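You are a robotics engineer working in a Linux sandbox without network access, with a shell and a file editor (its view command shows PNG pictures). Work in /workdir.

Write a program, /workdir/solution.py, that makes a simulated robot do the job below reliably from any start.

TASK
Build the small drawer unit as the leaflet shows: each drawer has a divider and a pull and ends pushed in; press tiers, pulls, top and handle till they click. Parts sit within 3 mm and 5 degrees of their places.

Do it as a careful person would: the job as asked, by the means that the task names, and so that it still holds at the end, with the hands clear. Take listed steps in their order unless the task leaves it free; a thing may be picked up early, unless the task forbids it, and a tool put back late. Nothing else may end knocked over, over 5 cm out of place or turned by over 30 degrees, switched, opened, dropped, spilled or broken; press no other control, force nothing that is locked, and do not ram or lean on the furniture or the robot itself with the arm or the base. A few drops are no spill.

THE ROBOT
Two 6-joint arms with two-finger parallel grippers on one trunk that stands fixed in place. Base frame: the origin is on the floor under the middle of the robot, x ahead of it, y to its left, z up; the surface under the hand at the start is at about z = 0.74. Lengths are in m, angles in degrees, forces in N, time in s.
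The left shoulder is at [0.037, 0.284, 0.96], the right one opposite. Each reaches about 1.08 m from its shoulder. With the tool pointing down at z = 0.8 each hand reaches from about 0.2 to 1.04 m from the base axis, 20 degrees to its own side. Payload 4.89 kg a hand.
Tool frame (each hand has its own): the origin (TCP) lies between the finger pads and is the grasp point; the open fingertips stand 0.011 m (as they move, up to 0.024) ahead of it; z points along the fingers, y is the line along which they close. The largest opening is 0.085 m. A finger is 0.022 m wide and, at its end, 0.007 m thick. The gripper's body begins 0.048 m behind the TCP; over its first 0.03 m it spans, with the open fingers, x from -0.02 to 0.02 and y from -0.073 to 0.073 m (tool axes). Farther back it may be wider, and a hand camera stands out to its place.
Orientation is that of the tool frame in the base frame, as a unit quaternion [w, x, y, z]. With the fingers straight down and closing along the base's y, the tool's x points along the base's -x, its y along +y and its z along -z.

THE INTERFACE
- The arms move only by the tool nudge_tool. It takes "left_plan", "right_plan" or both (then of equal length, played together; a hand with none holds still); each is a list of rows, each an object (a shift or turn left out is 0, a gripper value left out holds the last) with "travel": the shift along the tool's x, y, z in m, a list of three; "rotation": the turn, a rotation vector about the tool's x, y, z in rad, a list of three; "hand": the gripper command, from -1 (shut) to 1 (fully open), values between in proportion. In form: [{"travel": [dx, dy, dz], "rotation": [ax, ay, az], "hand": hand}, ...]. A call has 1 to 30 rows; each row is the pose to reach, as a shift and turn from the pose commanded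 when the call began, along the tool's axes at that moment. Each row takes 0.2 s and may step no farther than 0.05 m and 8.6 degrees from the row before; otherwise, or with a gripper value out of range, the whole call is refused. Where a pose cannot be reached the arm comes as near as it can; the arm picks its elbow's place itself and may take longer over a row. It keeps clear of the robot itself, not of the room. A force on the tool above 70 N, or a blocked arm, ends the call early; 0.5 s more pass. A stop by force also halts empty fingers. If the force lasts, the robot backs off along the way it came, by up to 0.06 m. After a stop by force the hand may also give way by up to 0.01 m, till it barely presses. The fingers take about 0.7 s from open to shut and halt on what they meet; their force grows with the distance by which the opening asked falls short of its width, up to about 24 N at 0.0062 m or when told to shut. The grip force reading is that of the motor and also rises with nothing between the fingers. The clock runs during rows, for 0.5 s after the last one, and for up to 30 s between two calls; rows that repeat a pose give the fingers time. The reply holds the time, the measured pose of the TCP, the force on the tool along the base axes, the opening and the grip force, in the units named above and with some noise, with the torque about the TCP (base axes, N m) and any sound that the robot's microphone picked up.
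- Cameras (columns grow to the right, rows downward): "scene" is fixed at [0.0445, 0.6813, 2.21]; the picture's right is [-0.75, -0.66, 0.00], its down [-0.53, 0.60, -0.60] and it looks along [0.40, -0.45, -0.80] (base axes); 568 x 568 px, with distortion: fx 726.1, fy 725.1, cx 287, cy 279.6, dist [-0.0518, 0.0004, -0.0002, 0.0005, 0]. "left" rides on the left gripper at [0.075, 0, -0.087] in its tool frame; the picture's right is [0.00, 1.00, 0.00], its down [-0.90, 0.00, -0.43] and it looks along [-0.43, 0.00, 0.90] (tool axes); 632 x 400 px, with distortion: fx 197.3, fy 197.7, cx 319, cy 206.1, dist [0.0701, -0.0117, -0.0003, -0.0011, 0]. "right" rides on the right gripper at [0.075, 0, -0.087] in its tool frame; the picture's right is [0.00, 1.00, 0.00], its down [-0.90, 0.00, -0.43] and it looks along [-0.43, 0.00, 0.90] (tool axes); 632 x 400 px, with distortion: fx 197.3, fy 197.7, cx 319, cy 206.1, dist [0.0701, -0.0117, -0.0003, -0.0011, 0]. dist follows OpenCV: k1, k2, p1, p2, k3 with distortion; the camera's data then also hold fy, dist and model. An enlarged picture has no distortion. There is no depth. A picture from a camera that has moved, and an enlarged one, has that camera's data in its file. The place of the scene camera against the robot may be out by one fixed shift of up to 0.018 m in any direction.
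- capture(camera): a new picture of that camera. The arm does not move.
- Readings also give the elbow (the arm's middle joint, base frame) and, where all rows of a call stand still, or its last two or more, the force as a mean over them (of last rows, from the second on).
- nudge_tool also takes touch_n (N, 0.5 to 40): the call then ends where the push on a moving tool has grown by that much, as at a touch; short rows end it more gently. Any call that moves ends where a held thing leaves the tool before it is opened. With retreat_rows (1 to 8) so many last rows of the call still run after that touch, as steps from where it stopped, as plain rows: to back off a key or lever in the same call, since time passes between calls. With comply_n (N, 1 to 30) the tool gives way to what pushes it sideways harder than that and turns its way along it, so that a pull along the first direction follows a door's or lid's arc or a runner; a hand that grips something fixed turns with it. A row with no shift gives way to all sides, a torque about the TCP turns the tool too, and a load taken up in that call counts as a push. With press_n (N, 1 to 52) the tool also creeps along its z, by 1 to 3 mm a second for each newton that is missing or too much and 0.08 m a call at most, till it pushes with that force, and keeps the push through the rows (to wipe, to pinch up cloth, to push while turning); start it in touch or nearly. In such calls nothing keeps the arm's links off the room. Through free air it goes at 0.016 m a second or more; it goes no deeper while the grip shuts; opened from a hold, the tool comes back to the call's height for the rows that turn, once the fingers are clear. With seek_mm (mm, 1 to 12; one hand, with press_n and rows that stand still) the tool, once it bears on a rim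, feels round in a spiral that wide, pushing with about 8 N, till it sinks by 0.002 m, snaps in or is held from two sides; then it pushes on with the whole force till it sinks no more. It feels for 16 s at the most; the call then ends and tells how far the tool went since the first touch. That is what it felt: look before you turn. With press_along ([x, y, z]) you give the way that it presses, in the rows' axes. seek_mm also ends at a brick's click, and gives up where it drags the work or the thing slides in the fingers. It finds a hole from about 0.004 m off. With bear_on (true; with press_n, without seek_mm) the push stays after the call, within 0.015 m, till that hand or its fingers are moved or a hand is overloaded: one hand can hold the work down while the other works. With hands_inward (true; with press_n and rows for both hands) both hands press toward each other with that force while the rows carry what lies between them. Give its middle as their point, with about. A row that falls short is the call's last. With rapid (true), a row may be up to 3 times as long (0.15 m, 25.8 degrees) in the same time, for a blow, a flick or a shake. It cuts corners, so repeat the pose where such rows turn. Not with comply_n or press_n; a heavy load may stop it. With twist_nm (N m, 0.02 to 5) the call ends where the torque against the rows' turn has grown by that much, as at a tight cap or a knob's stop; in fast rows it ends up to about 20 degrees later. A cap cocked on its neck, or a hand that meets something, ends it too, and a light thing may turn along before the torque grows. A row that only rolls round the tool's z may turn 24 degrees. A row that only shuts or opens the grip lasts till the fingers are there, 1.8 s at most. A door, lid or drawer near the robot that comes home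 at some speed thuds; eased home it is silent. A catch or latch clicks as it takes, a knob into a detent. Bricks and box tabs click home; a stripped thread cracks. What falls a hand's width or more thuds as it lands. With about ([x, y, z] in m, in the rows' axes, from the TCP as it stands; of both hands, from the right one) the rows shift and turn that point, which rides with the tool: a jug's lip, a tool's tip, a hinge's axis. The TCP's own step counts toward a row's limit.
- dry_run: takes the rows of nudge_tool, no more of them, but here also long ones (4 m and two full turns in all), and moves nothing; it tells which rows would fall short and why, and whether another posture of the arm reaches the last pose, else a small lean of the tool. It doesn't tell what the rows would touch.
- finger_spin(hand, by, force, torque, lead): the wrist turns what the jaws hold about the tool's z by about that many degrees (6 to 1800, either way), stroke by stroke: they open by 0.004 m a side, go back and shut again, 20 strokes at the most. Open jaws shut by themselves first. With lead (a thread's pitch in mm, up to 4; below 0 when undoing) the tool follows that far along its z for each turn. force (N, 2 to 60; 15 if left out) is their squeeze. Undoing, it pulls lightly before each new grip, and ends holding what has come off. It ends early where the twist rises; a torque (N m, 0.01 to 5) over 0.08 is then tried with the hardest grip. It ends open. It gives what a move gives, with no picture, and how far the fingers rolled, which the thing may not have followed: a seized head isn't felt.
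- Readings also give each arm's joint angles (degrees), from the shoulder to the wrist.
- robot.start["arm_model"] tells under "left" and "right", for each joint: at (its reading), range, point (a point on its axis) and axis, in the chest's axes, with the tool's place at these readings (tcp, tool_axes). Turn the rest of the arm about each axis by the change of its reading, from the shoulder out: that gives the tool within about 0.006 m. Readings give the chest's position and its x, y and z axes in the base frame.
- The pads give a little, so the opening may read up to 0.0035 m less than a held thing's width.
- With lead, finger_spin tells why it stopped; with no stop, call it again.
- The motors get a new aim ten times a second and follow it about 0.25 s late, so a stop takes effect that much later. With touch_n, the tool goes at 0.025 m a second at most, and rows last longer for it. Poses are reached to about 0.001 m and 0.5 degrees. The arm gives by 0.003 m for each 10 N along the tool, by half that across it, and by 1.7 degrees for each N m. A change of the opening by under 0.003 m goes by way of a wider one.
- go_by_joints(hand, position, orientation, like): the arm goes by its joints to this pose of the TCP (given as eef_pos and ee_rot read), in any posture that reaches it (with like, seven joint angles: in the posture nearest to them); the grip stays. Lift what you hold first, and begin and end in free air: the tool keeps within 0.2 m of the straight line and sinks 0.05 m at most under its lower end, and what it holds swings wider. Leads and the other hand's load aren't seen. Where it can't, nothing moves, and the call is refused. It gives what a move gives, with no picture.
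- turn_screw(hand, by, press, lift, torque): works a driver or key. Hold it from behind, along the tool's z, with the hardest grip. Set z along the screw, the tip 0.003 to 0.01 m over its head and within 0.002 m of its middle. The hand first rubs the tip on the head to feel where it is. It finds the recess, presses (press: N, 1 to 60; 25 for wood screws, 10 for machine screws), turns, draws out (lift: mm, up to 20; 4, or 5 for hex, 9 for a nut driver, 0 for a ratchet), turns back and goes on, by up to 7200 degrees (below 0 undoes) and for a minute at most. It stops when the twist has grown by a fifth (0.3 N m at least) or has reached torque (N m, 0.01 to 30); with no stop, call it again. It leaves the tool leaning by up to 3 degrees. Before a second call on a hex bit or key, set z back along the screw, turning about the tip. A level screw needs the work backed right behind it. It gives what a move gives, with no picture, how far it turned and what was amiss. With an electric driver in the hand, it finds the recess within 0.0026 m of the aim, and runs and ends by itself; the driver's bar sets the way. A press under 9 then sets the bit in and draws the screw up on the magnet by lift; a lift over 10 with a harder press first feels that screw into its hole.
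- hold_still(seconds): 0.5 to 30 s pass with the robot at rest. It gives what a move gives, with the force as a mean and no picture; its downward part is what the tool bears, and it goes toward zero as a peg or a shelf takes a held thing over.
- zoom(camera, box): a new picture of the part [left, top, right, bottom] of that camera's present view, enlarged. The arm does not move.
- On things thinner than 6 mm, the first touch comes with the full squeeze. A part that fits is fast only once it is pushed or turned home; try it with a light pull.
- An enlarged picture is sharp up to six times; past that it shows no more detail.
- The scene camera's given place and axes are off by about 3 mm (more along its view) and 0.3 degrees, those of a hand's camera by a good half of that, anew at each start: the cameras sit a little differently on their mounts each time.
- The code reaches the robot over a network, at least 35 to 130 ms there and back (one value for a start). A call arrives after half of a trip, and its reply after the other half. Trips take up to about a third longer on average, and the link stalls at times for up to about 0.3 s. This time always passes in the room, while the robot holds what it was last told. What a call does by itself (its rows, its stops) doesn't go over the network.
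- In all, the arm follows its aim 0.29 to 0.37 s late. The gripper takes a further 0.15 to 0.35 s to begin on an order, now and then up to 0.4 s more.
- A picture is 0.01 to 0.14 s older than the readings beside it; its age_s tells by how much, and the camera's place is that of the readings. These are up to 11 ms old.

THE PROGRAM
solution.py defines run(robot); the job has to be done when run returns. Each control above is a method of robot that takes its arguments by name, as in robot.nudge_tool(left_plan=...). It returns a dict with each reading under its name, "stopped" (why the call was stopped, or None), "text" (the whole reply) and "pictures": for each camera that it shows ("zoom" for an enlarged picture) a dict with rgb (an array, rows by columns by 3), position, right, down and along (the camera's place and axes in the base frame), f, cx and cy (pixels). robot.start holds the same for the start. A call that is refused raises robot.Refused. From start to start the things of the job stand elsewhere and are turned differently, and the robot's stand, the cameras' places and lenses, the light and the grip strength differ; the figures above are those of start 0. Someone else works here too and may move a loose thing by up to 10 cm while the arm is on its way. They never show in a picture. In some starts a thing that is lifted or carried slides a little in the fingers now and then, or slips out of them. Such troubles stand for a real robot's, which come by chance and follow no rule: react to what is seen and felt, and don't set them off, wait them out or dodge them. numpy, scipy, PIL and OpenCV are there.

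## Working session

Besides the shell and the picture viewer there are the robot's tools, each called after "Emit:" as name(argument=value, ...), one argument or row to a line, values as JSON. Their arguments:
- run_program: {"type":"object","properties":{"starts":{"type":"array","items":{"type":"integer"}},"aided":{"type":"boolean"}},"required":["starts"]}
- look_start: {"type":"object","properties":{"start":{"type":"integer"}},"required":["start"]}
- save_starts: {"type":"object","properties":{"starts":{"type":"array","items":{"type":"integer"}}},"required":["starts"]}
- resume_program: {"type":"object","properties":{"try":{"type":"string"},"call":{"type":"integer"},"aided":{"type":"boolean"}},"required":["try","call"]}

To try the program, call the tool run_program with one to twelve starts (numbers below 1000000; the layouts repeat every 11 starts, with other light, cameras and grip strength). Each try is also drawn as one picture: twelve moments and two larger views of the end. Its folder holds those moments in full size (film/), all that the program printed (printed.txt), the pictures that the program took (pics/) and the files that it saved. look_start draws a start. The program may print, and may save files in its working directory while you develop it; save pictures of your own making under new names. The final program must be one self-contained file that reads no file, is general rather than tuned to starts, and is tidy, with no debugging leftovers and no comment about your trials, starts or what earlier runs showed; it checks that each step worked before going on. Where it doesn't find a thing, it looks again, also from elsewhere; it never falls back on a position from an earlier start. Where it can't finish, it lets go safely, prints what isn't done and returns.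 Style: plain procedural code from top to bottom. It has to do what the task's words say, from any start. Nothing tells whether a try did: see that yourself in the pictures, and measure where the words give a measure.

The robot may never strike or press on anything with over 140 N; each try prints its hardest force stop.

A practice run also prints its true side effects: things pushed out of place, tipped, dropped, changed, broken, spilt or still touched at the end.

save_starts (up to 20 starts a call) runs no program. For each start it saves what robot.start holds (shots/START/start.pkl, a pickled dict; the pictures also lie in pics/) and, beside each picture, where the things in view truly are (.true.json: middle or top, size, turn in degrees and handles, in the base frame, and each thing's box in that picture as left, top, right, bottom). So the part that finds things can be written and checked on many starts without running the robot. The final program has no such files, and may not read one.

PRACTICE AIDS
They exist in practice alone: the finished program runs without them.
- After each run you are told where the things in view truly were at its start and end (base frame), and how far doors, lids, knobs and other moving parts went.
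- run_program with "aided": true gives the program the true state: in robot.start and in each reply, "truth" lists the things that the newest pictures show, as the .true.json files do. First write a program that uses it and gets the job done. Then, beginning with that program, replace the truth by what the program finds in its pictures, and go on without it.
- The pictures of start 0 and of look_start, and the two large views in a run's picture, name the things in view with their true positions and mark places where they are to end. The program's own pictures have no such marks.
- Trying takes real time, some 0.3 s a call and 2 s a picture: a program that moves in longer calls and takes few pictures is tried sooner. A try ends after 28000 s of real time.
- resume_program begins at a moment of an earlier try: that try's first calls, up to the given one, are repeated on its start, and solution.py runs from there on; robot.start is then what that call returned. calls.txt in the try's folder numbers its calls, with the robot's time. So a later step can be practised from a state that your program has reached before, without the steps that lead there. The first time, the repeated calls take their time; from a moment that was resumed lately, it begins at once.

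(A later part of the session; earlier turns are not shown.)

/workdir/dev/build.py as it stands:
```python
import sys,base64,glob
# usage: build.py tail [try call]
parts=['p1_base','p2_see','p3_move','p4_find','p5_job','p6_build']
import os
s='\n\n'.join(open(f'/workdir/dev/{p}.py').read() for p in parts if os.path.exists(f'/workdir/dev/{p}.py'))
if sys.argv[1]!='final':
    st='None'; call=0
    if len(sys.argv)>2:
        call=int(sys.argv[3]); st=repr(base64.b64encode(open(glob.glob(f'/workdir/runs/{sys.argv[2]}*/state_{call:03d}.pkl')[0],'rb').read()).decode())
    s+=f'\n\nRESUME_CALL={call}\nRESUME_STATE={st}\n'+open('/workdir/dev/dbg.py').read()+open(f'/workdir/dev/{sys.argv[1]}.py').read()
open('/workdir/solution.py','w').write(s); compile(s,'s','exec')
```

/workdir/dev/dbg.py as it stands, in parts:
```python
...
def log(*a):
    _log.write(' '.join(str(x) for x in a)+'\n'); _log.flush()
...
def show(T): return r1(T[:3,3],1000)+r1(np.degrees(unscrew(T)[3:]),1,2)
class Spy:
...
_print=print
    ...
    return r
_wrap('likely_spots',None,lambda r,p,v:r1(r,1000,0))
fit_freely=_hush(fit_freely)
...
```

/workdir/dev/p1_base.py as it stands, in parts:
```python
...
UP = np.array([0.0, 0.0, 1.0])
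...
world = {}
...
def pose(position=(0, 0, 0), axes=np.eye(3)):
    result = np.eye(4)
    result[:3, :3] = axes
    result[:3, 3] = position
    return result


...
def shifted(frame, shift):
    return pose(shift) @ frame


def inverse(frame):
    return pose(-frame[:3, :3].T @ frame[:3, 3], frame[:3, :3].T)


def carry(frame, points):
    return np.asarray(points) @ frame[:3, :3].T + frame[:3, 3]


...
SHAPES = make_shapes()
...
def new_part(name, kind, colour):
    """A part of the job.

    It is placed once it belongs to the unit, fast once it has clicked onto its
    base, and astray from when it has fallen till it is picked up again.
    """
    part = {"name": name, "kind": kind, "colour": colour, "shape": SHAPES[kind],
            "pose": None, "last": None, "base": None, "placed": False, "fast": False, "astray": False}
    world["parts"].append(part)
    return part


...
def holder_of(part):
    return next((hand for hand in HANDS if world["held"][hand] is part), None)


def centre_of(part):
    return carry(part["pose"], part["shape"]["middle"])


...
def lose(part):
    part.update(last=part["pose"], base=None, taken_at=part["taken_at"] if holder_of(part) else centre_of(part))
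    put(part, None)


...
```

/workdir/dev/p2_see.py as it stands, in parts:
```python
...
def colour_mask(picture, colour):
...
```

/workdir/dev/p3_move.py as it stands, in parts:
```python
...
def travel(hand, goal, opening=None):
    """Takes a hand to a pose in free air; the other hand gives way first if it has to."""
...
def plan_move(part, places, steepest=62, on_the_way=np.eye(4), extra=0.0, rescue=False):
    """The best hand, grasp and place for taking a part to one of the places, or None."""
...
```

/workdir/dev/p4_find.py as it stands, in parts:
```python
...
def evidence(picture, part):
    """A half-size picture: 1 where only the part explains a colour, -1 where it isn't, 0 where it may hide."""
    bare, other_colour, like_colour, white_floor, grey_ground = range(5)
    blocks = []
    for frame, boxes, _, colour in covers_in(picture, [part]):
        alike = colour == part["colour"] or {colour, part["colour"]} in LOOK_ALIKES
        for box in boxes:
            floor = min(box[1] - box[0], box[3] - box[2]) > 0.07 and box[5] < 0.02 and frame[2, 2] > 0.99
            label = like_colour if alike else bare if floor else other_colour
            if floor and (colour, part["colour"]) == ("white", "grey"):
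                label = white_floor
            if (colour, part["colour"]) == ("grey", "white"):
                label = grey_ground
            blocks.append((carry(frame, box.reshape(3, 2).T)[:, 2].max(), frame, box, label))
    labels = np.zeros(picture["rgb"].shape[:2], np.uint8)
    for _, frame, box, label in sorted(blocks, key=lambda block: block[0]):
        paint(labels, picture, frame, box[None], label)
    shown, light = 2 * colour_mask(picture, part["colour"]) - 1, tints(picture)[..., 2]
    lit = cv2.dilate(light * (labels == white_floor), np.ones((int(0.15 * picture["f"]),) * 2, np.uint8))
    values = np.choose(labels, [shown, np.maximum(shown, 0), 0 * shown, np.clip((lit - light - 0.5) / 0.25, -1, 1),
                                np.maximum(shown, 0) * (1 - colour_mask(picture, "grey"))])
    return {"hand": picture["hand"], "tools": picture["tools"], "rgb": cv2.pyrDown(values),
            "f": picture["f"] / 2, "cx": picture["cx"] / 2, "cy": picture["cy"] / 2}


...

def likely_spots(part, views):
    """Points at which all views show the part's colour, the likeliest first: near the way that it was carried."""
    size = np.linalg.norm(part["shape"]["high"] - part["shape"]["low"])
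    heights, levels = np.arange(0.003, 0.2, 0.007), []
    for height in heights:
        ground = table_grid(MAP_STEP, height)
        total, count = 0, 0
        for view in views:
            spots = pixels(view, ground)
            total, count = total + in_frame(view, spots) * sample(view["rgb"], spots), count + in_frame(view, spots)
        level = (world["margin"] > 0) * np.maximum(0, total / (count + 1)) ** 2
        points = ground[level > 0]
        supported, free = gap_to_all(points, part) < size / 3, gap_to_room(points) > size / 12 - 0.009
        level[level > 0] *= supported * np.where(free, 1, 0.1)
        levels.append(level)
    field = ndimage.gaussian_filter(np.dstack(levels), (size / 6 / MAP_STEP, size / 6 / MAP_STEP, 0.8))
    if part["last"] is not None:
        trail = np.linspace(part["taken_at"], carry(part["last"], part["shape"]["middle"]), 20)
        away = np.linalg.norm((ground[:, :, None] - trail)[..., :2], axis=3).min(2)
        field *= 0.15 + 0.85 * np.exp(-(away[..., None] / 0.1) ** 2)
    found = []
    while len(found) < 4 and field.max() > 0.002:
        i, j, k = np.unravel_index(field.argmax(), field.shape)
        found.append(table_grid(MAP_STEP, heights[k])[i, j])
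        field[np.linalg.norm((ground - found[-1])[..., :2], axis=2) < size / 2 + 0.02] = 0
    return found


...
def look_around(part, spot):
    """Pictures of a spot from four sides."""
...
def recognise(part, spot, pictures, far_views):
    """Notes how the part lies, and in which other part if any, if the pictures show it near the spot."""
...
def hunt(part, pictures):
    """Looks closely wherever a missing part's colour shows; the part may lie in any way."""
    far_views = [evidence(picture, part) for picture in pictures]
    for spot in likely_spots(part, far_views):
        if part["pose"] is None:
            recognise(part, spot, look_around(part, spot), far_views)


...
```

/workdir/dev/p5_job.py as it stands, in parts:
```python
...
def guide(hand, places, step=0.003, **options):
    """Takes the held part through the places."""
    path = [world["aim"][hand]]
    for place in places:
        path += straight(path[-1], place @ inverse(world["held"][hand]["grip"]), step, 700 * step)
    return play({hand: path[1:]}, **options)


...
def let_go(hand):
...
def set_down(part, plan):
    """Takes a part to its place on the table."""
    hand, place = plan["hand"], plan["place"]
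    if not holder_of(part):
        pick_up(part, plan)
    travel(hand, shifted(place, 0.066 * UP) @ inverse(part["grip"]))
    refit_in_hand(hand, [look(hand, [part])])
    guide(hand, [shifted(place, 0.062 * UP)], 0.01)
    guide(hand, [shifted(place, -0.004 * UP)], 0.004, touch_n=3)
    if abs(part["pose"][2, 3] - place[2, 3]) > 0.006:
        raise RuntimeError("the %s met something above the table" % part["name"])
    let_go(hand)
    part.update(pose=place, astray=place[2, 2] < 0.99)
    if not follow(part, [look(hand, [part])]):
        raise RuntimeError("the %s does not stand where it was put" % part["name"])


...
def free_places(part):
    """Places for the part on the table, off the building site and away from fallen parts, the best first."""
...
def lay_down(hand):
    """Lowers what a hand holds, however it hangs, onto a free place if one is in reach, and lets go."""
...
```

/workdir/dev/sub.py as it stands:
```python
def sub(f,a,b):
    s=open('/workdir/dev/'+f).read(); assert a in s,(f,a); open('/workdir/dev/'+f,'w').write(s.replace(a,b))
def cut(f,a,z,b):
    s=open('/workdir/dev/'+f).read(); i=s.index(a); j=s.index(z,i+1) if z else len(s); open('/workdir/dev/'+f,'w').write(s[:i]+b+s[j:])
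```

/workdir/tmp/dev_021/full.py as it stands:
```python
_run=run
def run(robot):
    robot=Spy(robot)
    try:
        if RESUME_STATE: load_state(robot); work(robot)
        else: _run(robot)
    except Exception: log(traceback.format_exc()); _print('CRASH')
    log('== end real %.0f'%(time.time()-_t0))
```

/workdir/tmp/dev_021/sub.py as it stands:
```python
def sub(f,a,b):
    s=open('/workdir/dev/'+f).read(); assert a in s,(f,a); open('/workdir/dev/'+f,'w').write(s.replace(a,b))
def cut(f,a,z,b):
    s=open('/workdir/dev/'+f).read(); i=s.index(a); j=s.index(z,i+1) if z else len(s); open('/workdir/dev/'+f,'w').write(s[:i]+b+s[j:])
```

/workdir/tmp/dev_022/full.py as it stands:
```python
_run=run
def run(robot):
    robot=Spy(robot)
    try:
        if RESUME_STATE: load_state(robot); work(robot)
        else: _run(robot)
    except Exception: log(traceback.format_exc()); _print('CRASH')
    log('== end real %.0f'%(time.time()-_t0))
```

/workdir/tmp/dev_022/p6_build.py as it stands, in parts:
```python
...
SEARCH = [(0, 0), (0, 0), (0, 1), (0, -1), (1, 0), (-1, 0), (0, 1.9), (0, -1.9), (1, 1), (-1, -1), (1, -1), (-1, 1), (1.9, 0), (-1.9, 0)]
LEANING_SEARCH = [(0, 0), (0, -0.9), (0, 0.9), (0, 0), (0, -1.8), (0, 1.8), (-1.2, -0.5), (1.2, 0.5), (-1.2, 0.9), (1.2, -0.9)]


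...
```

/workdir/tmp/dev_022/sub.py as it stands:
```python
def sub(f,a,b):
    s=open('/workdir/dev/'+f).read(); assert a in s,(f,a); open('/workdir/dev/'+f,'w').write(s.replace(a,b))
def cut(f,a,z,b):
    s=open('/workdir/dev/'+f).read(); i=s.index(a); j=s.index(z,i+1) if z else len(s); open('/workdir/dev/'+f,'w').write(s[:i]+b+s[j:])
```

```bash
cd /workdir && awk '/^== state 37 /,/^== state 76 /' runs/030_start49/log.txt | cut -c1-200 | head -60; cat tmp/sub.py; cat dev/full.py; grep -n "taken_at\|\"last\"" dev/p*.py; cat tmp/v1.py
```

```text
== state 37 grey tier real 316
>> advance grey tier
>> set_down ('grey tier', [740.0, -60.0, 739.9, 0.0, 0.0, -90.0])
>> pick_up ('grey tier', 'right', 'tilt', 0, 'w', 3.0, [-48.0, 4.0, 42.0], 0.2)
#38 t125.9 l[11] [601.0, 401.2, 1059.3] F[-1.1, 0.7, 1.2] o85.3   
#39 t129.5 r[14] [759.7, -15.6, 831.2] F[0.0, 0.1, -0.4] o14.5   
  fit3 grey tier ['r'] e0.77 c0.89 [580] [-0.3, 0.0, -0.2, 0.0, 0.0, -0.01]
#41 t132.8 r[11] [757.4, -16.9, 782.7] F[-0.1, 0.0, -0.1] o14.5 {'touch_n': 5}  
#42 t134.2 r[1] [757.5, -17.1, 782.6] F[-0.1, 0.1, -0.0] o3.0   
#43 t136.7 r[9] [757.9, -15.6, 848.0] F[0.6, 0.7, -1.3] o3.0   
#44 t138.3 r[4] [744.4, -11.8, 848.6] F[0.5, -0.3, -1.9] o3.0   
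  fit4 grey tier ['r'] e0.69 c0.81 [293] [-0.7, 0.2, 1.3, -2.53, -2.64, -0.04]
<< refit_in_hand [-0.0, -0.4, 1.3, -2.53, -2.64, -0.04]
#46 t139.6 r[1] [743.7, -11.6, 845.4] F[-0.4, 0.4, -0.4] o3.0   
<< guide [-0.3, -0.4, 0.2, -0.11, -0.23, 0.04]
#47 t143.5 r[17] [744.3, -12.2, 790.5] F[-0.3, -0.2, -0.3] o3.0 {'touch_n': 3} STOP:stopped in row 16 (right hand): the force on the tool changed by as much as was asked; the commanded pose now  
<< guide [0.3, 0.3, 11.3, 0.0, -0.23, 0.05]
PRINT Trouble: the grey tier met something above the table
    return lay_foundation(parts[0])
    set_down(grey, plan)
  File "solution.py", line 2244, in g
  File "solution.py", line 1641, in set_down

== state 47 recover real 349
>> take_stock None
#48 t144.7 r[1] [744.2, -12.3, 790.6] F[0.2, 0.2, 0.2] o3.0   
#49 t147.9 r[11] [745.1, -12.6, 850.2] F[0.4, -0.4, -1.5] o3.0 {'touch_n': 20}  
>> lay_down right
#50 t152.8 r[13] [901.4, -401.9, 854.3] F[0.1, 0.2, -0.7] o3.0   
#51 t156.7 r[19] [902.9, -401.5, 790.3] F[0.3, 0.3, 1.0] o3.0 {'touch_n': 3} STOP:stopped in row 16 (right hand): the force on the tool changed by as much as was asked; the commanded pose now  
#52 t158.1 r[1] [902.9, -401.4, 790.3] F[0.1, 0.2, -0.2] o14.2   
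#53 t160.0 r[6] [902.1, -399.9, 834.3] F[-0.1, -0.4, 0.0] o14.2   
#54 t161.4 l[3] [600.9, 399.7, 1059.0] F[-0.2, 0.2, -0.9] o85.3   
#55 t164.7 r[12] [600.8, -400.9, 1059.4] F[-0.6, 0.8, 0.0] o14.2   
>> survey 
#56 t167.5 l[10] [776.7, 361.1, 1018.5] F[-0.1, 0.1, 0.2] o85.3 r[10] [774.9, -159.1, 1022.4] F[0.5, 0.5, 0.5] o14.2   
#59 t169.7 l[6] [893.9, 358.9, 1019.9] F[0.1, 0.2, 0.4] o85.3 r[6] [895.7, -162.6, 1018.0] F[0.8, -0.1, 0.2] o14.2   
#62 t172.6 l[9] [894.5, 97.9, 1021.9] F[0.0, -0.2, 0.3] o85.3 r[9] [895.7, -418.4, 1019.6] F[-0.2, -0.7, -0.1] o14.2   
#65 t175.0 l[6] [775.1, 101.5, 1019.0] F[0.1, 0.2, 0.1] o85.3 r[6] [774.6, -421.6, 1020.6] F[-1.0, 0.0, -0.1] o14.2   
  best yellow tier 1 q0.74
  best purple tier 1 q0.49
  best top tray 1 q0.70
  best drawer 1 1 q0.69
  best drawer 2 1 q0.73
  best drawer 3 1 q0.68
  best pull 1 1 q0.59
  best pull 2 1 q0.58
  best pull 3 1 q0.58
  best rack 1 q0.66
  best handle 1 q0.56
  best divider 1 1 q0.63
  best divider 2 1 q0.61
  best divider 3 1 q0.63
<< survey [('grey tier', None), ('yellow tier', [711.0, 77.0, 740.0, -88]), ('purple tier', [702.0, 262.0, 740.0, 124]), ('top tray', [917.0, 53.0, 740.0, 27]), ('drawer 1', [689.0, -263.0, 740.0, -91
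== state 67 hunt grey tier real 398
>> hunt grey tier
<< likely_spots [[885.0, -455.0, 764.0], [995.0, -470.0, 743.0], [795.0, -520.0, 792.0], [950.0, -365.0, 778.0]]
#68 t188.3 r[8] [769.0, -387.6, 913.5] F[-0.1, -0.1, 0.8] o14.2   
#70 t193.9 r[16] [796.2, -609.4, 858.1] F[-0.5, 0.0, -0.5] o14.2   
#72 t198.2 r[10] [885.5, -513.5, 957.7] F[0.4, -0.6, 0.3] o14.2   
_run=run
def run(robot):
    robot=Spy(robot)
    try:
        _run(robot)
    except Exception: log(traceback.format_exc()); _print('CRASH')
    log('== end real %.0f'%(time.time()-_t0))
dev/p1_base.py:253:            "pose": None, "last": None, "base": None, "placed": False, "fast": False, "astray": False}
dev/p1_base.py:282:    part.update(last=part["pose"], base=None, taken_at=part["taken_at"] if holder_of(part) else centre_of(part))
dev/p4_find.py:42:    rack, last = named("rack"), part["last"]
dev/p4_find.py:143:    if part["last"] is not None:
dev/p4_find.py:144:        trail = np.linspace(part["taken_at"], carry(part["last"], part["shape"]["middle"]), 20)
dev/p4_find.py:271:            put(part, part["last"])
dev/p5_job.py:49:    part.update(base=None, astray=False, grip=inverse(grasp["tool"]), grasp=grasp, taken_at=centre_of(part))
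import sys; sys.path.insert(0,'tmp')
from ba import *
def calls(d,a,b): return [m for m in load_run(d) if a<m['call']<=b]
if __name__=='__main__':
    ims=[]
    for a in sys.argv[1:]:
        d,x,y=a.split(':')
        for m in calls('runs/'+d,int(x),int(y)):
            im=cv2.resize((255*(pic(m)['rgb'][...,::-1]/255.)**.7).astype(np.uint8),(474,300)); cv2.putText(im,'%s %d'%(d,m['call']),(3,14),0,.5,(0,0,255),1); ims.append(im)
    mont(ims,4)cat: tmp/sub.py: No such file or directory
```

```bash
cd /workdir && cat dev/p3_move.py
```

```text
# ------------------------------------------------------------ keeping clear

@functools.lru_cache(maxsize=None)
def gripper_skin(millimetres):
    """Points on the gripper at an opening, and the extra room that each of them needs."""
    boxes, tip = gripper_boxes(millimetres * MM), tip_ahead(millimetres * MM)
    layers = [(boxes[boxes[:, 5] > tip - 0.01], 0.006, 0.0),
              (boxes[abs(boxes[:, 5] - tip + 0.04) < 0.01], 0.008, 0.0025),
              (boxes[boxes[:, 5] < tip - 0.05], 0.016, 0.005)]
    skins = [box_skin(some, step) for some, step, _ in layers]
    return np.vstack(skins), np.repeat([extra for _, _, extra in layers], [len(skin) for skin in skins])


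def gap_to_parts(points, parts, within=0.03):
    gaps = np.full(len(points), within)
    for part in parts:
        local = carry(inverse(part["pose"]), points)
        near = ((local > part["shape"]["low"] - within) & (local < part["shape"]["high"] + within)).all(1)
        if near.any():
            gaps[near] = np.minimum(gaps[near], box_distance(local[near], part["shape"]["boxes"]))
    return gaps


def gap_to_room(points):
    """The distance from what stands on the table and is no part."""
    heights = points[:, 2] - world["table"]
    levels = np.clip(heights / MAP_STEP, 0, world["room"].shape[2] - 1).astype(int)
    return np.hypot(map_value(world["room"], points, levels), np.maximum(0, heights - MAP_HEIGHT)) - 0.008


def arm_balls(hand, tool):
    """The arm and its hand as balls: their middles and radii."""
    joints = posture(hand, tool)[2]
    links = [np.linspace(a, b, count) for a, b, count in zip(joints, joints[1:], (8, 3, 3, 3))]
    radii = np.r_[[0.05] * 8, [0.06] * 6, [0.045] * 3, 0.075, 0.035, 0.04]
    return np.vstack(links + [carry(tool, [(0, 0, -0.07), (0, 0, -0.005), (0.082, 0, -0.106)])]), radii


def clearance(tool, opening, parts, load=None):
    """How near the hand, its wrist and its load come to the table, the room and the given parts."""
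    points, extra = gripper_skin(round(opening / MM))
    if load is not None:
        points = np.vstack([points, carry(load["grip"], load["shape"]["skin"])])
        extra = np.r_[extra, np.zeros(len(points) - len(extra))]
    points = carry(tool, points)
    gaps = np.minimum(np.minimum(points[:, 2] - world["table"], gap_to_room(points)), gap_to_parts(points, parts))
    wrist = carry(tool, [(0, 0, -0.16), (0, 0, -0.2), (0, 0, -0.25)])
    return min((gaps - extra).min(), gap_to_room(wrist).min() - 0.05, gap_to_parts(wrist, parts, 0.1).min() - 0.05)


def gap_between_arms(hand, tool, other_tool):
    balls = []
    for each, frame in ((hand, tool), (OTHER[hand], other_tool)):
        middles, radii = arm_balls(each, frame)
        load = world["held"][each]
        if load is not None:
            skin = carry(frame @ load["grip"], load["shape"]["skin"][::7])
            middles, radii = np.vstack([middles, skin]), np.r_[radii, np.full(len(skin), 0.01)]
        balls.append((middles, radii))
    (first, first_radii), (second, second_radii) = balls
    return (np.linalg.norm(first[:, None] - second, axis=2) - first_radii[:, None] - second_radii).min()


def strain(hand, tool):
    """A cost that rises toward the arm's limits, and is endless beyond them."""
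    spare, roll, _ = posture(hand, tool)
    cost = np.maximum(0, 0.04 - spare) / 0.02 + np.maximum(0, np.abs(roll) - 100) / 100
    return np.where((spare < LEAST_SPARE) | (spare > 0.5) | (np.abs(roll) > 165), np.inf, cost)


# ------------------------------------------------------------------ routes

def lean_and_yaw(tool):
    """A tool's turn as a lean, a rotation vector that is level, after a yaw."""
    axis = np.cross(-UP, tool[:3, 2])
    lean = axis / (np.linalg.norm(axis) + 1e-12) * np.arccos(np.clip(-tool[2, 2], -1, 1))
    return lean, yaw_of(Rotation.from_rotvec(-lean).as_matrix() @ tool[:3, :3] @ DOWN)


def sweep(hand, start, goal):
    """Rows along a straight line, with the wrist rolling the way that keeps it inside its range."""
    (start_lean, start_yaw), (goal_lean, goal_yaw) = lean_and_yaw(start), lean_and_yaw(goal)
    options = []
    for yaw in wrapped(goal_yaw - start_yaw) + np.array([0, -360, 360]):
        angle = np.hypot(yaw, np.degrees(np.linalg.norm(goal_lean - start_lean)))
        count = int(max(np.ceil(apart(start, goal)[0] / 0.04), np.ceil(angle / 7.5), 1))
        path = [pose(start[:3, 3] + share * (goal[:3, 3] - start[:3, 3]),
                     Rotation.from_rotvec(start_lean + share * (goal_lean - start_lean)).as_matrix()
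                     @ tool_axes(start_yaw + share * yaw)) for share in np.arange(1, count + 1) / count]
        over_the_stop = np.abs(np.diff([posture(hand, tool)[1] for tool in [start] + path])).max() > 180
        options.append((over_the_stop, abs(yaw), path))
        if not over_the_stop:
            break
    return min(options, key=lambda option: option[:2])[2]


def within_reach(hand, tool):
    out = np.r_[tool[:2, 3] - world["arms"][hand]["base"][:2], 0]
    return shifted(tool, out / np.linalg.norm(out) * min(0, 1.1 * (posture(hand, tool)[0] - 0.9 * LEAST_SPARE)))


def route(hand, goal, opening):
    """The lowest path up, across and down to the goal that keeps clear of everything, or None."""
    start, load = world["aim"][hand], world["held"][hand]
    parts = others_than(load)
    needs = [min(0.012, clearance(end, opening, parts, load) - 0.002) for end in (start, goal)]
    lowest = min(start[2, 3], goal[2, 3])
    for height in (lowest, *(max(start[2, 3], goal[2, 3]) + np.array([0, 0.025, 0.05, 0.08, 0.12, 0.17, 0.23]))):
        tops = [within_reach(hand, shifted(end, max(0, height - end[2, 3]) * UP)) for end in (start, goal)]
        across = [within_reach(hand, tool) for tool in sweep(hand, *tops)]
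        path, last = [], start
        for tool in straight(start, tops[0]) + across + straight(tops[1], goal):
            if apart(last, tool)[0] > 0.2 * MM or apart(last, tool)[1] > 0.05:
                path += straight(last, tool, 0.048, 8.3)
                last = tool
        checks = [start] + path
        checks = checks[1:] + [between(a, b, 0.5) for a, b in zip(checks, checks[1:])]
        if all(clearance(tool, opening, parts, load) >= min(
                need + 0.3 * np.linalg.norm((tool - end)[:2, 3]) + 0.002 * max(0, apart(tool, end)[1] - 2)
                for need, end in zip(needs + [0.012], (start, goal, tool))) for tool in checks):
            return path[:-1] + [between(([start] + path)[-2], goal, 0.8), goal] if path else [goal]
    return None


def resting_tool(hand):
    return pose((0.6, 0.4 * SIDE[hand], world["table"] + 0.32), tool_axes(0))


def travel(hand, goal, opening=None):
    """Takes a hand to a pose in free air; the other hand gives way first if it has to."""
    other = OTHER[hand]
    path = route(hand, goal, max(opening_of(hand), opening or 0))
    if path is None:
        raise RuntimeError("no free way for the %s hand" % hand)
    if min(gap_between_arms(hand, tool, world["aim"][other]) for tool in path) < 0.03:
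        retreat = route(other, resting_tool(other), opening_of(other))
        if retreat is None or play({other: retreat}):
            raise RuntimeError("the %s hand could not give way" % other)
    stopped = play({hand: path}, opening)
    if stopped:
        raise RuntimeError("the %s hand was stopped on its way: %s" % (hand, stopped))


def viewpoint(hand, parts, earlier=()):
    """The cost and the pose of a hand whose camera sees the parts well, unlike in earlier pictures, or None."""
    point = np.mean([centre_of(part) for part in parts], axis=0)
    other = OTHER[hand]
    lens = {"hand": hand, "f": 200.0, "cx": 316, "cy": 200, "rgb": np.zeros((400, 632))}
    options, tilts = [], (25, 0, -15, 45) if earlier else (25, 0)
    for distance, tilt, yaw in itertools.product((0.31, 0.36, 0.42), tilts, range(0, 360, 30)):
        tool = viewing_pose(point, yaw, tilt, distance)
        if (np.isinf(strain(hand, tool)) or SIDE[hand] * tool[1, 3] < -0.18
                or gap_between_arms(hand, tool, world["aim"][other]) < 0.05
                or clearance(tool, opening_of(hand), others_than()) < 0.015):
            continue
        view = dict(lens, tools={hand: tool, other: tool_at(other)})
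        shares = [len(edge_samples([part], np.eye(4), view, 4)[0]) * 4 / len(part["shape"]["points"]) for part in parts]
        shift, angle = apart(world["aim"][hand], tool)
        sameness = sum(np.exp(6 * (camera_of(view)[:3, 2] @ camera_of(picture)[:3, 2] - 1)) for picture in earlier)
        effort = 0.3 * shift + 0.001 * angle + 0.2 * strain(hand, tool)
        sight = 0.3 * np.log(np.array(shares) + 0.02).mean() + 0.004 * tilt * (not earlier) - 2 * distance
        options.append((effort - sight + sameness, tool))
    return min(options, key=lambda option: option[0], default=None)


def watch(hand, parts):
    best = viewpoint(hand, parts)
    if best:
        travel(hand, best[1])


# ------------------------------------------------------------------ grasps

def pinch_sites(kind):
    """Where fingertips may close on an upright part: their middle in mm, the axis, the width, and a cost."""
    sites = {
        "tier": [((side * 47.5, y, 18), 0, 3, abs(y) / 30) for side in (-1, 1) for y in (4, -16, 24)]
        + [((x, 63.5, 18), 1, 3, 0.3 + abs(x) / 30) for x in (0, -20, 20)],
        "drawer": [((x, -61.8, 7), 1, 2.4, abs(x) / 30) for x in (0, -24, 24)]
        + [((x, 61.8, 10), 1, 2.4, 1 + abs(x) / 30) for x in (0, -20, 20)]
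        + [((side * 43.8, y, 10), 0, 2.4, abs(y) / 30) for side in (-1, 1) for y in (-10, -30, 34)],
        "pull": [((0, 0, 3), 1, 24, 0), ((0, -9.5, 3), 0, 13.3, 2), ((0, 7, 3), 0, 31.8, 1)],
        "divider": [((x, 0, 14), 1, 2.9, abs(x) / 15) for x in (0, -12, 12, -22, 22)] + [((0, 0, 21), 1, 2.9, 3)],
        "tray": [((x, side * 63.5, 5), 1, 3, abs(x) / 30) for side in (-1, 1) for x in (0, -20, 20)]
        + [((side * 47.5, y, 5), 0, 3, abs(y) / 40) for side in (-1, 1) for y in (-22, 22)],
        "handle": [((0, 0, 19), 0, 71.4, 0)] + [((x, 0, 27), 1, 10.6, 3 + abs(x) / 15) for x in (0, -12, 12)]}
    return sites[kind]


def rescue_sites(kind):
    """Where a fallen part may be pinched, from whatever side: the middle in mm, the axis, the width."""
    posts = [((x, y, 8), 1, 12) for x in (-62.5, 62.5) for y in (-59, 59)]
    sites = {
        "tier": posts + [((side * 47.5, y, z), 0, 3) for side in (-1, 1) for y in (-25, 0, 25) for z in (22, 32)]
        + [((x, 63.5, 26), 1, 3) for x in (-22, 0, 22)] + [((x, -48, 1.5), 2, 3) for x in (-20, 20)],
        "drawer": [((side * 43.8, y, 18), 0, 2.4) for side in (-1, 1) for y in (-35, -10, 36)]
        + [((x, side * 61.8, 14), 1, 2.4) for side in (-1, 1) for x in (-22, 0, 22)],
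        "pull": [((0, 7, 9), 0, 31.8), ((0, -5, 9), 0, 13.5), ((0, 0, 9), 1, 24), ((0, -3, 9), 2, 17.8)],
        "divider": [((x, 0, 15), 2, 30) for x in (-30, -20, -10, 10, 20, 30)]
        + [((x, 0, 15), 1, 2.9) for x in (-28, 0, 28)],
        "tray": posts + [((x, side * 63.5, 8), 1, 3) for side in (-1, 1) for x in (-22, 0, 22)]
        + [((side * 47.5, y, 8), 0, 3) for side in (-1, 1) for y in (-25, 25)],
        "handle": [((0, 0, 28), 0, 71.4), ((0, 0, 36), 1, 10.6), ((0, 0, 36), 2, 9.3)]}
    return sites[kind]


def make_grasps(kind, trials):
    """The trials (the fingertips' middle, the tool's axes, a width and a cost) at which the open fingers fit."""
    grasps = []
    for tip, axes, width, cost in trials:
        opening = min(FULL_OPENING, (width + 11) * MM)
        tool = pose(tip * MM - axes[:, 2] * tip_ahead(width * MM), axes)
        points, extra = gripper_skin(round(opening / MM))
        if (box_distance(carry(tool, points), SHAPES[kind]["boxes"]) - extra / 2).min() > 0.0012:
            grasps.append({"tool": tool, "width": width * MM, "opening": opening, "cost": cost})
    return grasps


@functools.lru_cache(maxsize=None)
def grasps_of(kind):
    """The tool poses, in the part's frame, at which an upright part is taken."""
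    trials = []
    for (point, axis, width, cost), yaw, tilt in itertools.product(pinch_sites(kind), (0, 180), range(-60, 61, 5)):
        tip = point + 9 * abs(np.sin(np.radians(tilt))) * UP
        trials.append((tip, tool_axes(yaw + 90 * (axis == 0), tilt), width, cost))
    return make_grasps(kind, trials)


@functools.lru_cache(maxsize=None)
def rescue_grasps_of(kind, flat):
    """Grasps on a fallen part. A flat one is aimed at higher up, since the fingertips then feel their way down."""
    trials = []
    for (point, axis, width), side, angle in itertools.product(rescue_sites(kind), (-1, 1), range(0, 360, 15)):
        across = side * np.eye(3)[axis]
        along = turn(across, angle) @ np.roll(across, 1)
        axes = np.c_[np.cross(across, along), across, along]
        trials += [(point + depth * along, axes, width, 2 - depth / 3) for depth in (-1.5, 2, 5)[not flat:]]
    return make_grasps(kind, trials)


def loose_grasps_on(part):
    """Grasps round the whole of a part from any side, which can only serve to shift it."""
    shape, trials = part["shape"], []
    for yaw, tilt, aside in itertools.product(range(0, 360, 15), range(-40, 41, 20), (-8, 0, 8)):
        axes = part["pose"][:3, :3].T @ tool_axes(yaw, tilt)
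        across = (shape["skin"] - shape["middle"]) / MM @ axes[:, 1]
        if np.ptp(across) < 70:
            tip = shape["middle"] / MM + axes @ (aside, (across.min() + across.max()) / 2, 1)
            trials.append((tip, axes, np.ptp(across) - 3, abs(aside) / 8))
    return make_grasps(part["kind"], trials)


def lies_flat(part):
    return bool(np.ptp(carry(part["pose"], part["shape"]["corners"])[:, 2]) < 0.009)


def lifted(part, place, tool):
    """The tool drawn up along its pads, till its fingertips are over the part at that place and all loose parts."""
    top = max(carry(place, part["shape"]["corners"])[:, 2].max() + 0.012, world["table"] + 0.068)
    way = UP - tool[2, 1] * tool[:3, 1]
    return shifted(tool, way / max(way[2], 0.3) * max(0.02, top - carry(tool, gripper_skin(20)[0])[:, 2].min()))


def fingers_fit(part, place, grasp, parts):
    """Whether the open hand gets down to its grasp on a part at that place, and up again."""
    tool = place @ grasp["tool"]
    top, with_part = lifted(part, place, tool), parts + [dict(part, pose=place)]
    return all(clearance(between(tool, top, share), grasp["opening"], with_part if share else parts) > 0.0016
               for share in (0, 0.3, 0.6, 1))


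def ways_to_pick(part, rescue, grasps=None):
    """The hands that may take a part, their grasps, and what each pair costs. Setbacks shuffle the costs a little."""
    if holder_of(part):
        return [holder_of(part)], [dict(part["grasp"], tool=inverse(part["grip"]))], np.zeros((1, 1))
    if grasps is None:
        grasps = grasps_of(part["kind"]) + (rescue_grasps_of(part["kind"], lies_flat(part)) if rescue else [])
    grasps = [grasp for grasp in grasps if lean_of(part["pose"] @ grasp["tool"]) < 62]
    picks = part["pose"] @ np.reshape([grasp["tool"] for grasp in grasps], (-1, 4, 4))
    either = np.array([grasp["cost"] for grasp in grasps]) + lean_of(picks) / 20
    costs = np.array([either + 2 * np.maximum(0, -SIDE[hand] * picks[:, 1, 3])
                      + np.maximum(strain(hand, picks), strain(hand, shifted(picks, 0.07 * UP))) for hand in HANDS])
    return HANDS, grasps, costs + world["rng"].random(costs.shape) * max(0, world["setbacks"] - 1)


def picks_of(part, grasps=None):
    """The hands and grasps, the best first, at which the fingers get at a part however it lies."""
    hands, grasps, costs = ways_to_pick(part, True, grasps)
    for h, g in zip(*np.unravel_index(np.argsort(costs, axis=None), costs.shape)):
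        if np.isinf(costs[h, g]):
            break
        if holder_of(part) or fingers_fit(part, part["pose"], grasps[g], others_than(part)):
            yield hands[h], grasps[g]


def plan_move(part, places, steepest=62, on_the_way=np.eye(4), extra=0.0, rescue=False):
    """The best hand, grasp and place for taking a part to one of the places, or None."""
    hands, grasps, pick_costs = ways_to_pick(part, rescue)
    tools = np.reshape([grasp["tool"] for grasp in grasps], (-1, 4, 4))
    picks, puts = part["pose"] @ tools, np.array(places)[:, None] @ tools
    hovers = (np.array(places) @ on_the_way)[:, None] @ tools
    swings = np.arccos(np.clip(((picks[..., :3, :3] * puts[..., :3, :3]).sum((-1, -2)) - 1) / 2, -1, 1))
    leans = np.where(lean_of(puts) < steepest + 12 * bool(holder_of(part)), lean_of(puts), np.inf)
    costs = np.array([cost + np.reshape(extra, (-1, 1)) + swings / 7 + leans / 30
                      + np.maximum(strain(hand, puts), strain(hand, shifted(hovers, 0.06 * UP)))
                      for hand, cost in zip(hands, pick_costs)])
    parts, can_pick, tests = others_than(part), {}, 0
    for index in np.argsort(costs, axis=None):
        h, p, g = np.unravel_index(index, costs.shape)
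        if np.isinf(costs[h, p, g]) or tests > 600:
            break
        if g not in can_pick:
            can_pick[g] = holder_of(part) or fingers_fit(part, part["pose"], grasps[g], parts)
        if can_pick[g]:
            tests += 1
            if all(fingers_fit(part, place, grasps[g], parts) for place in (places[p], places[p] @ on_the_way)):
                return {"hand": hands[h], "grasp": grasps[g], "place": places[p], "cost": costs[h, p, g]}
    return None


def hands_fit(part, first, second, gap=0.007):
    """Whether one hand can come to its grasp on a part, and leave it again, while the other one holds its own."""
    for still, moving in ((first, second), (second, first)):
        points, boxes = gripper_skin(round(moving["opening"] / MM))[0], gripper_boxes(still["opening"])
        for back in (0, 0.015, 0.04, 0.08):
            skin = carry(moving["tool"] @ pose(-back * UP), points)
            if (box_distance(carry(inverse(still["tool"]), skin), boxes).min() < gap
                    or back and box_distance(skin, part["shape"]["boxes"]).min() < 0.0016):
                return False
    return True


def meeting_place(part, giver, first, second):
    """A pose of the part in the air at which both hands, each from its own side, have their grasps on it, or None."""
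    places = np.tile(np.eye(4), (20000, 1, 1))
    places[:, :3, :3] = Rotation.random(len(places), 0).as_matrix()
    middles = world["rng"].uniform((0.68, -0.2, 0.12), (0.9, 0.2, 0.34), (len(places), 3)) + world["table"] * UP
    places[:, :3, 3] = middles - places[:, :3, :3] @ part["shape"]["middle"]
    costs = 6 * middles[:, 2] + 30 * np.maximum(0, 0.12 - table_margin(middles))
    for hand, grasp in ((giver, first), (OTHER[giver], second)):
        tools = places @ grasp["tool"]
        costs += strain(hand, tools) + strain(hand, tools @ pose(-0.15 * UP)) + (lean_of(tools) / 45) ** 2
        costs[(lean_of(tools) > 72) | (SIDE[hand] * tools[:, 1, 2] > -0.3)] = np.inf
    load, parts = dict(part, grip=inverse(first["tool"])), others_than(part)
    for index in np.argsort(costs)[:40]:
        gaps = (clearance(places[index] @ grasp["tool"], grasp["opening"], parts, held)
                for grasp, held in ((first, load), (second, None)))
        if np.isfinite(costs[index]) and min(gaps) > 0.02:
            return places[index]
    return None


def plan_handover(part):
    """A way to pick a part up as it lies and to pass it to the other hand, which takes it by its top, or None."""
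    seconds = [grasp for grasp in grasps_of(part["kind"]) if round(lean_of(grasp["tool"])) in (0, 15, 30, 45)]
    seconds.sort(key=lambda grasp: grasp["cost"] + lean_of(grasp["tool"]) / 12)
    for (hand, first), second in itertools.product(itertools.islice(picks_of(part), 40), seconds):
        if -0.8 < second["tool"][:3, 2] @ first["tool"][:3, 2] < 0.6 and hands_fit(part, first, second):
            place = meeting_place(part, hand, first, second)
            if place is not None:
                return {"hand": hand, "grasp": first, "place": place, "second": second}
    return None
```

```bash
cd /workdir && cat > tmp/ed.py <<'EOF'
import sys; sys.path.insert(0,'dev')
from sub import *
sub('p1_base.py','''    base, and astray from when it has fallen till it is picked up again.
    """
    part = {"name": name, "kind": kind, "colour": colour, "shape": SHAPES[kind],
''','''    base, and astray from when it has fallen till it is picked up again. Since it
    was last picked up it has been along its trail, and searched for in vain.
    """
    part = {"name": name, "kind": kind, "colour": colour, "shape": SHAPES[kind], "trail": [], "searched": [],
''')
sub('p1_base.py','''    part.update(last=part["pose"], base=None, taken_at=part["taken_at"] if holder_of(part) else centre_of(part))
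''','''    part["trail"] += list(np.linspace(part["trail"][0], centre_of(part), 20)) if holder_of(part) else [centre_of(part)]
    part.update(last=part["pose"], base=None)
''')
sub('p5_job.py','''    part.update(base=None, astray=False, grip=inverse(grasp["tool"]), grasp=grasp, taken_at=centre_of(part))
''','''    part.update(base=None, astray=False, grip=inverse(grasp["tool"]), grasp=grasp, trail=[centre_of(part)], searched=[])
''')
sub('p5_job.py','''    guide(hand, [shifted(place, -0.004 * UP)], 0.004, touch_n=3)
    if abs''','''    for step in (0.004, 0.002):
        if part["pose"][2, 3] > place[2, 3] + 0.004:
            guide(hand, [shifted(place, -0.004 * UP)], step, touch_n=3)
    if abs''')
sub('p4_find.py','''    values = np.choose(labels, [shown, np.maximum(shown, 0), 0 * shown, np.clip((lit - light - 0.5) / 0.25, -1, 1),
                                np.maximum(shown, 0) * (1 - colour_mask(picture, "grey"))])
''','''    patches = cv2.morphologyEx(np.maximum(shown, 0), cv2.MORPH_OPEN, np.ones((5, 5)))
    values = np.choose(labels, [shown, patches, 0 * shown, np.clip((lit - light - 0.5) / 0.25, -1, 1),
                                patches * (1 - colour_mask(picture, "grey"))])
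''')
sub('p4_find.py','''def likely_spots(part, views):
''','''def likely_spots(part, views, searched=()):
''')
sub('p4_find.py','''    if part["last"] is not None:
        trail = np.linspace(part["taken_at"], carry(part["last"], part["shape"]["middle"]), 20)
        away = np.linalg.norm((ground[:, :, None] - trail)[..., :2], axis=3).min(2)
        field *= 0.15 + 0.85 * np.exp(-(away[..., None] / 0.1) ** 2)
''','''    if part["trail"]:
        away = np.linalg.norm((ground[:, :, None] - part["trail"])[..., :2], axis=3).min(2)
        field *= 0.15 + 0.85 * np.exp(-(away[..., None] / 0.1) ** 2)
    for spot in searched:
        field[np.linalg.norm((ground - spot)[..., :2], axis=2) < size / 2 + 0.02] *= 0.2
''')
sub('p4_find.py','''    for spot in likely_spots(part, far_views):
        if part["pose"] is None:
            recognise(part, spot, look_around(part, spot), far_views)
''','''    for spot in likely_spots(part, far_views, part["searched"]):
        recognise(part, spot, look_around(part, spot), far_views)
        if part["pose"] is not None:
            break
        part["searched"].append(spot)
''')
sub('p6_build.py','''LEANING_SEARCH = [(0, 0), (0, -0.9), (0, 0.9), (0, 0), (0, -1.8), (0, 1.8),
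                  (-1.2, -0.5), (1.2, 0.5), (-1.2, 0.9), (1.2, -0.9)]''','''LEANING_SEARCH = [(0, 0), (0, -0.9), (0, 0.9), (-1.2, 0), (0, -1.8), (0, 1.8), (1.2, 0), (0, 0),
                  (-1.2, 0.9), (1.2, -0.9), (0, -2.7), (0, 2.7), (-2.2, -0.5), (2.2, 0.5)]''')
EOF
python tmp/ed.py && cat > dev/edge.py <<'EOF'
CAP[0]=4000; _cnt=collections.Counter(); _r=[None]; _ins=insert
def insert(part,base,seat):
    _cnt[part['name']]+=1
    if part['kind'] in('divider','handle') and _cnt[part['name']]<=(2 if part['kind']=='divider' else 1):
        rng=_r[0]; hand=holder_of(part); t0=part['trail'][0]; goal=carry(base['pose']@seat,(0,0,.09))
        want=t0+rng.uniform(.1,1)*(goal-t0)+rng.normal(0,.04,3)
        opts=sorted(free_places(dict(part,pose=pose(want*(1,1,0)+world['table']*UP))),key=lambda o:np.linalg.norm((o[1][:3,3]-want)[:2])+.03*rng.random())
        plan=None
        for k in range(0,200,4):
            plan=plan_move(part,[o[1] for o in opts[k:k+4]])
            if plan: break
        if plan and _cnt[part['name']]==1:
            place=plan['place']; log('PRINT DROP',part['name'],show(place))
            travel(hand,shifted(place,.066*UP)@inverse(part['grip']))
            guide(hand,[shifted(place,-.004*UP)],.004,touch_n=3); let_go(hand)
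            world['held'][hand]=part; part['pose']=pose(goal); lose(part); world['held'][hand]=None; part['astray']=True
        else:
            lay_down(hand); log('PRINT LAID',part['name'],show(part['last']))
        raise RuntimeError('drill')
    return _ins(part,base,seat)
_run=run
def run(robot):
    _r[0]=np.random.default_rng(int(robot.start['pictures']['left']['rgb'].sum())+1)
    robot=Spy(robot)
    try:
        _run(robot)
    except Exception: log(traceback.format_exc()); _print('CRASH')
    log('== end real %.0f'%(time.time()-_t0))
EOF
sed -i "s/_wrap('likely_spots',None,lambda r,p,v:/_wrap('likely_spots',None,lambda r,p,v,s=():/" dev/dbg.py && python dev/build.py final && python tmp/lint.py && python dev/build.py edge
```

```text
unused ['run']
2181 lines
```

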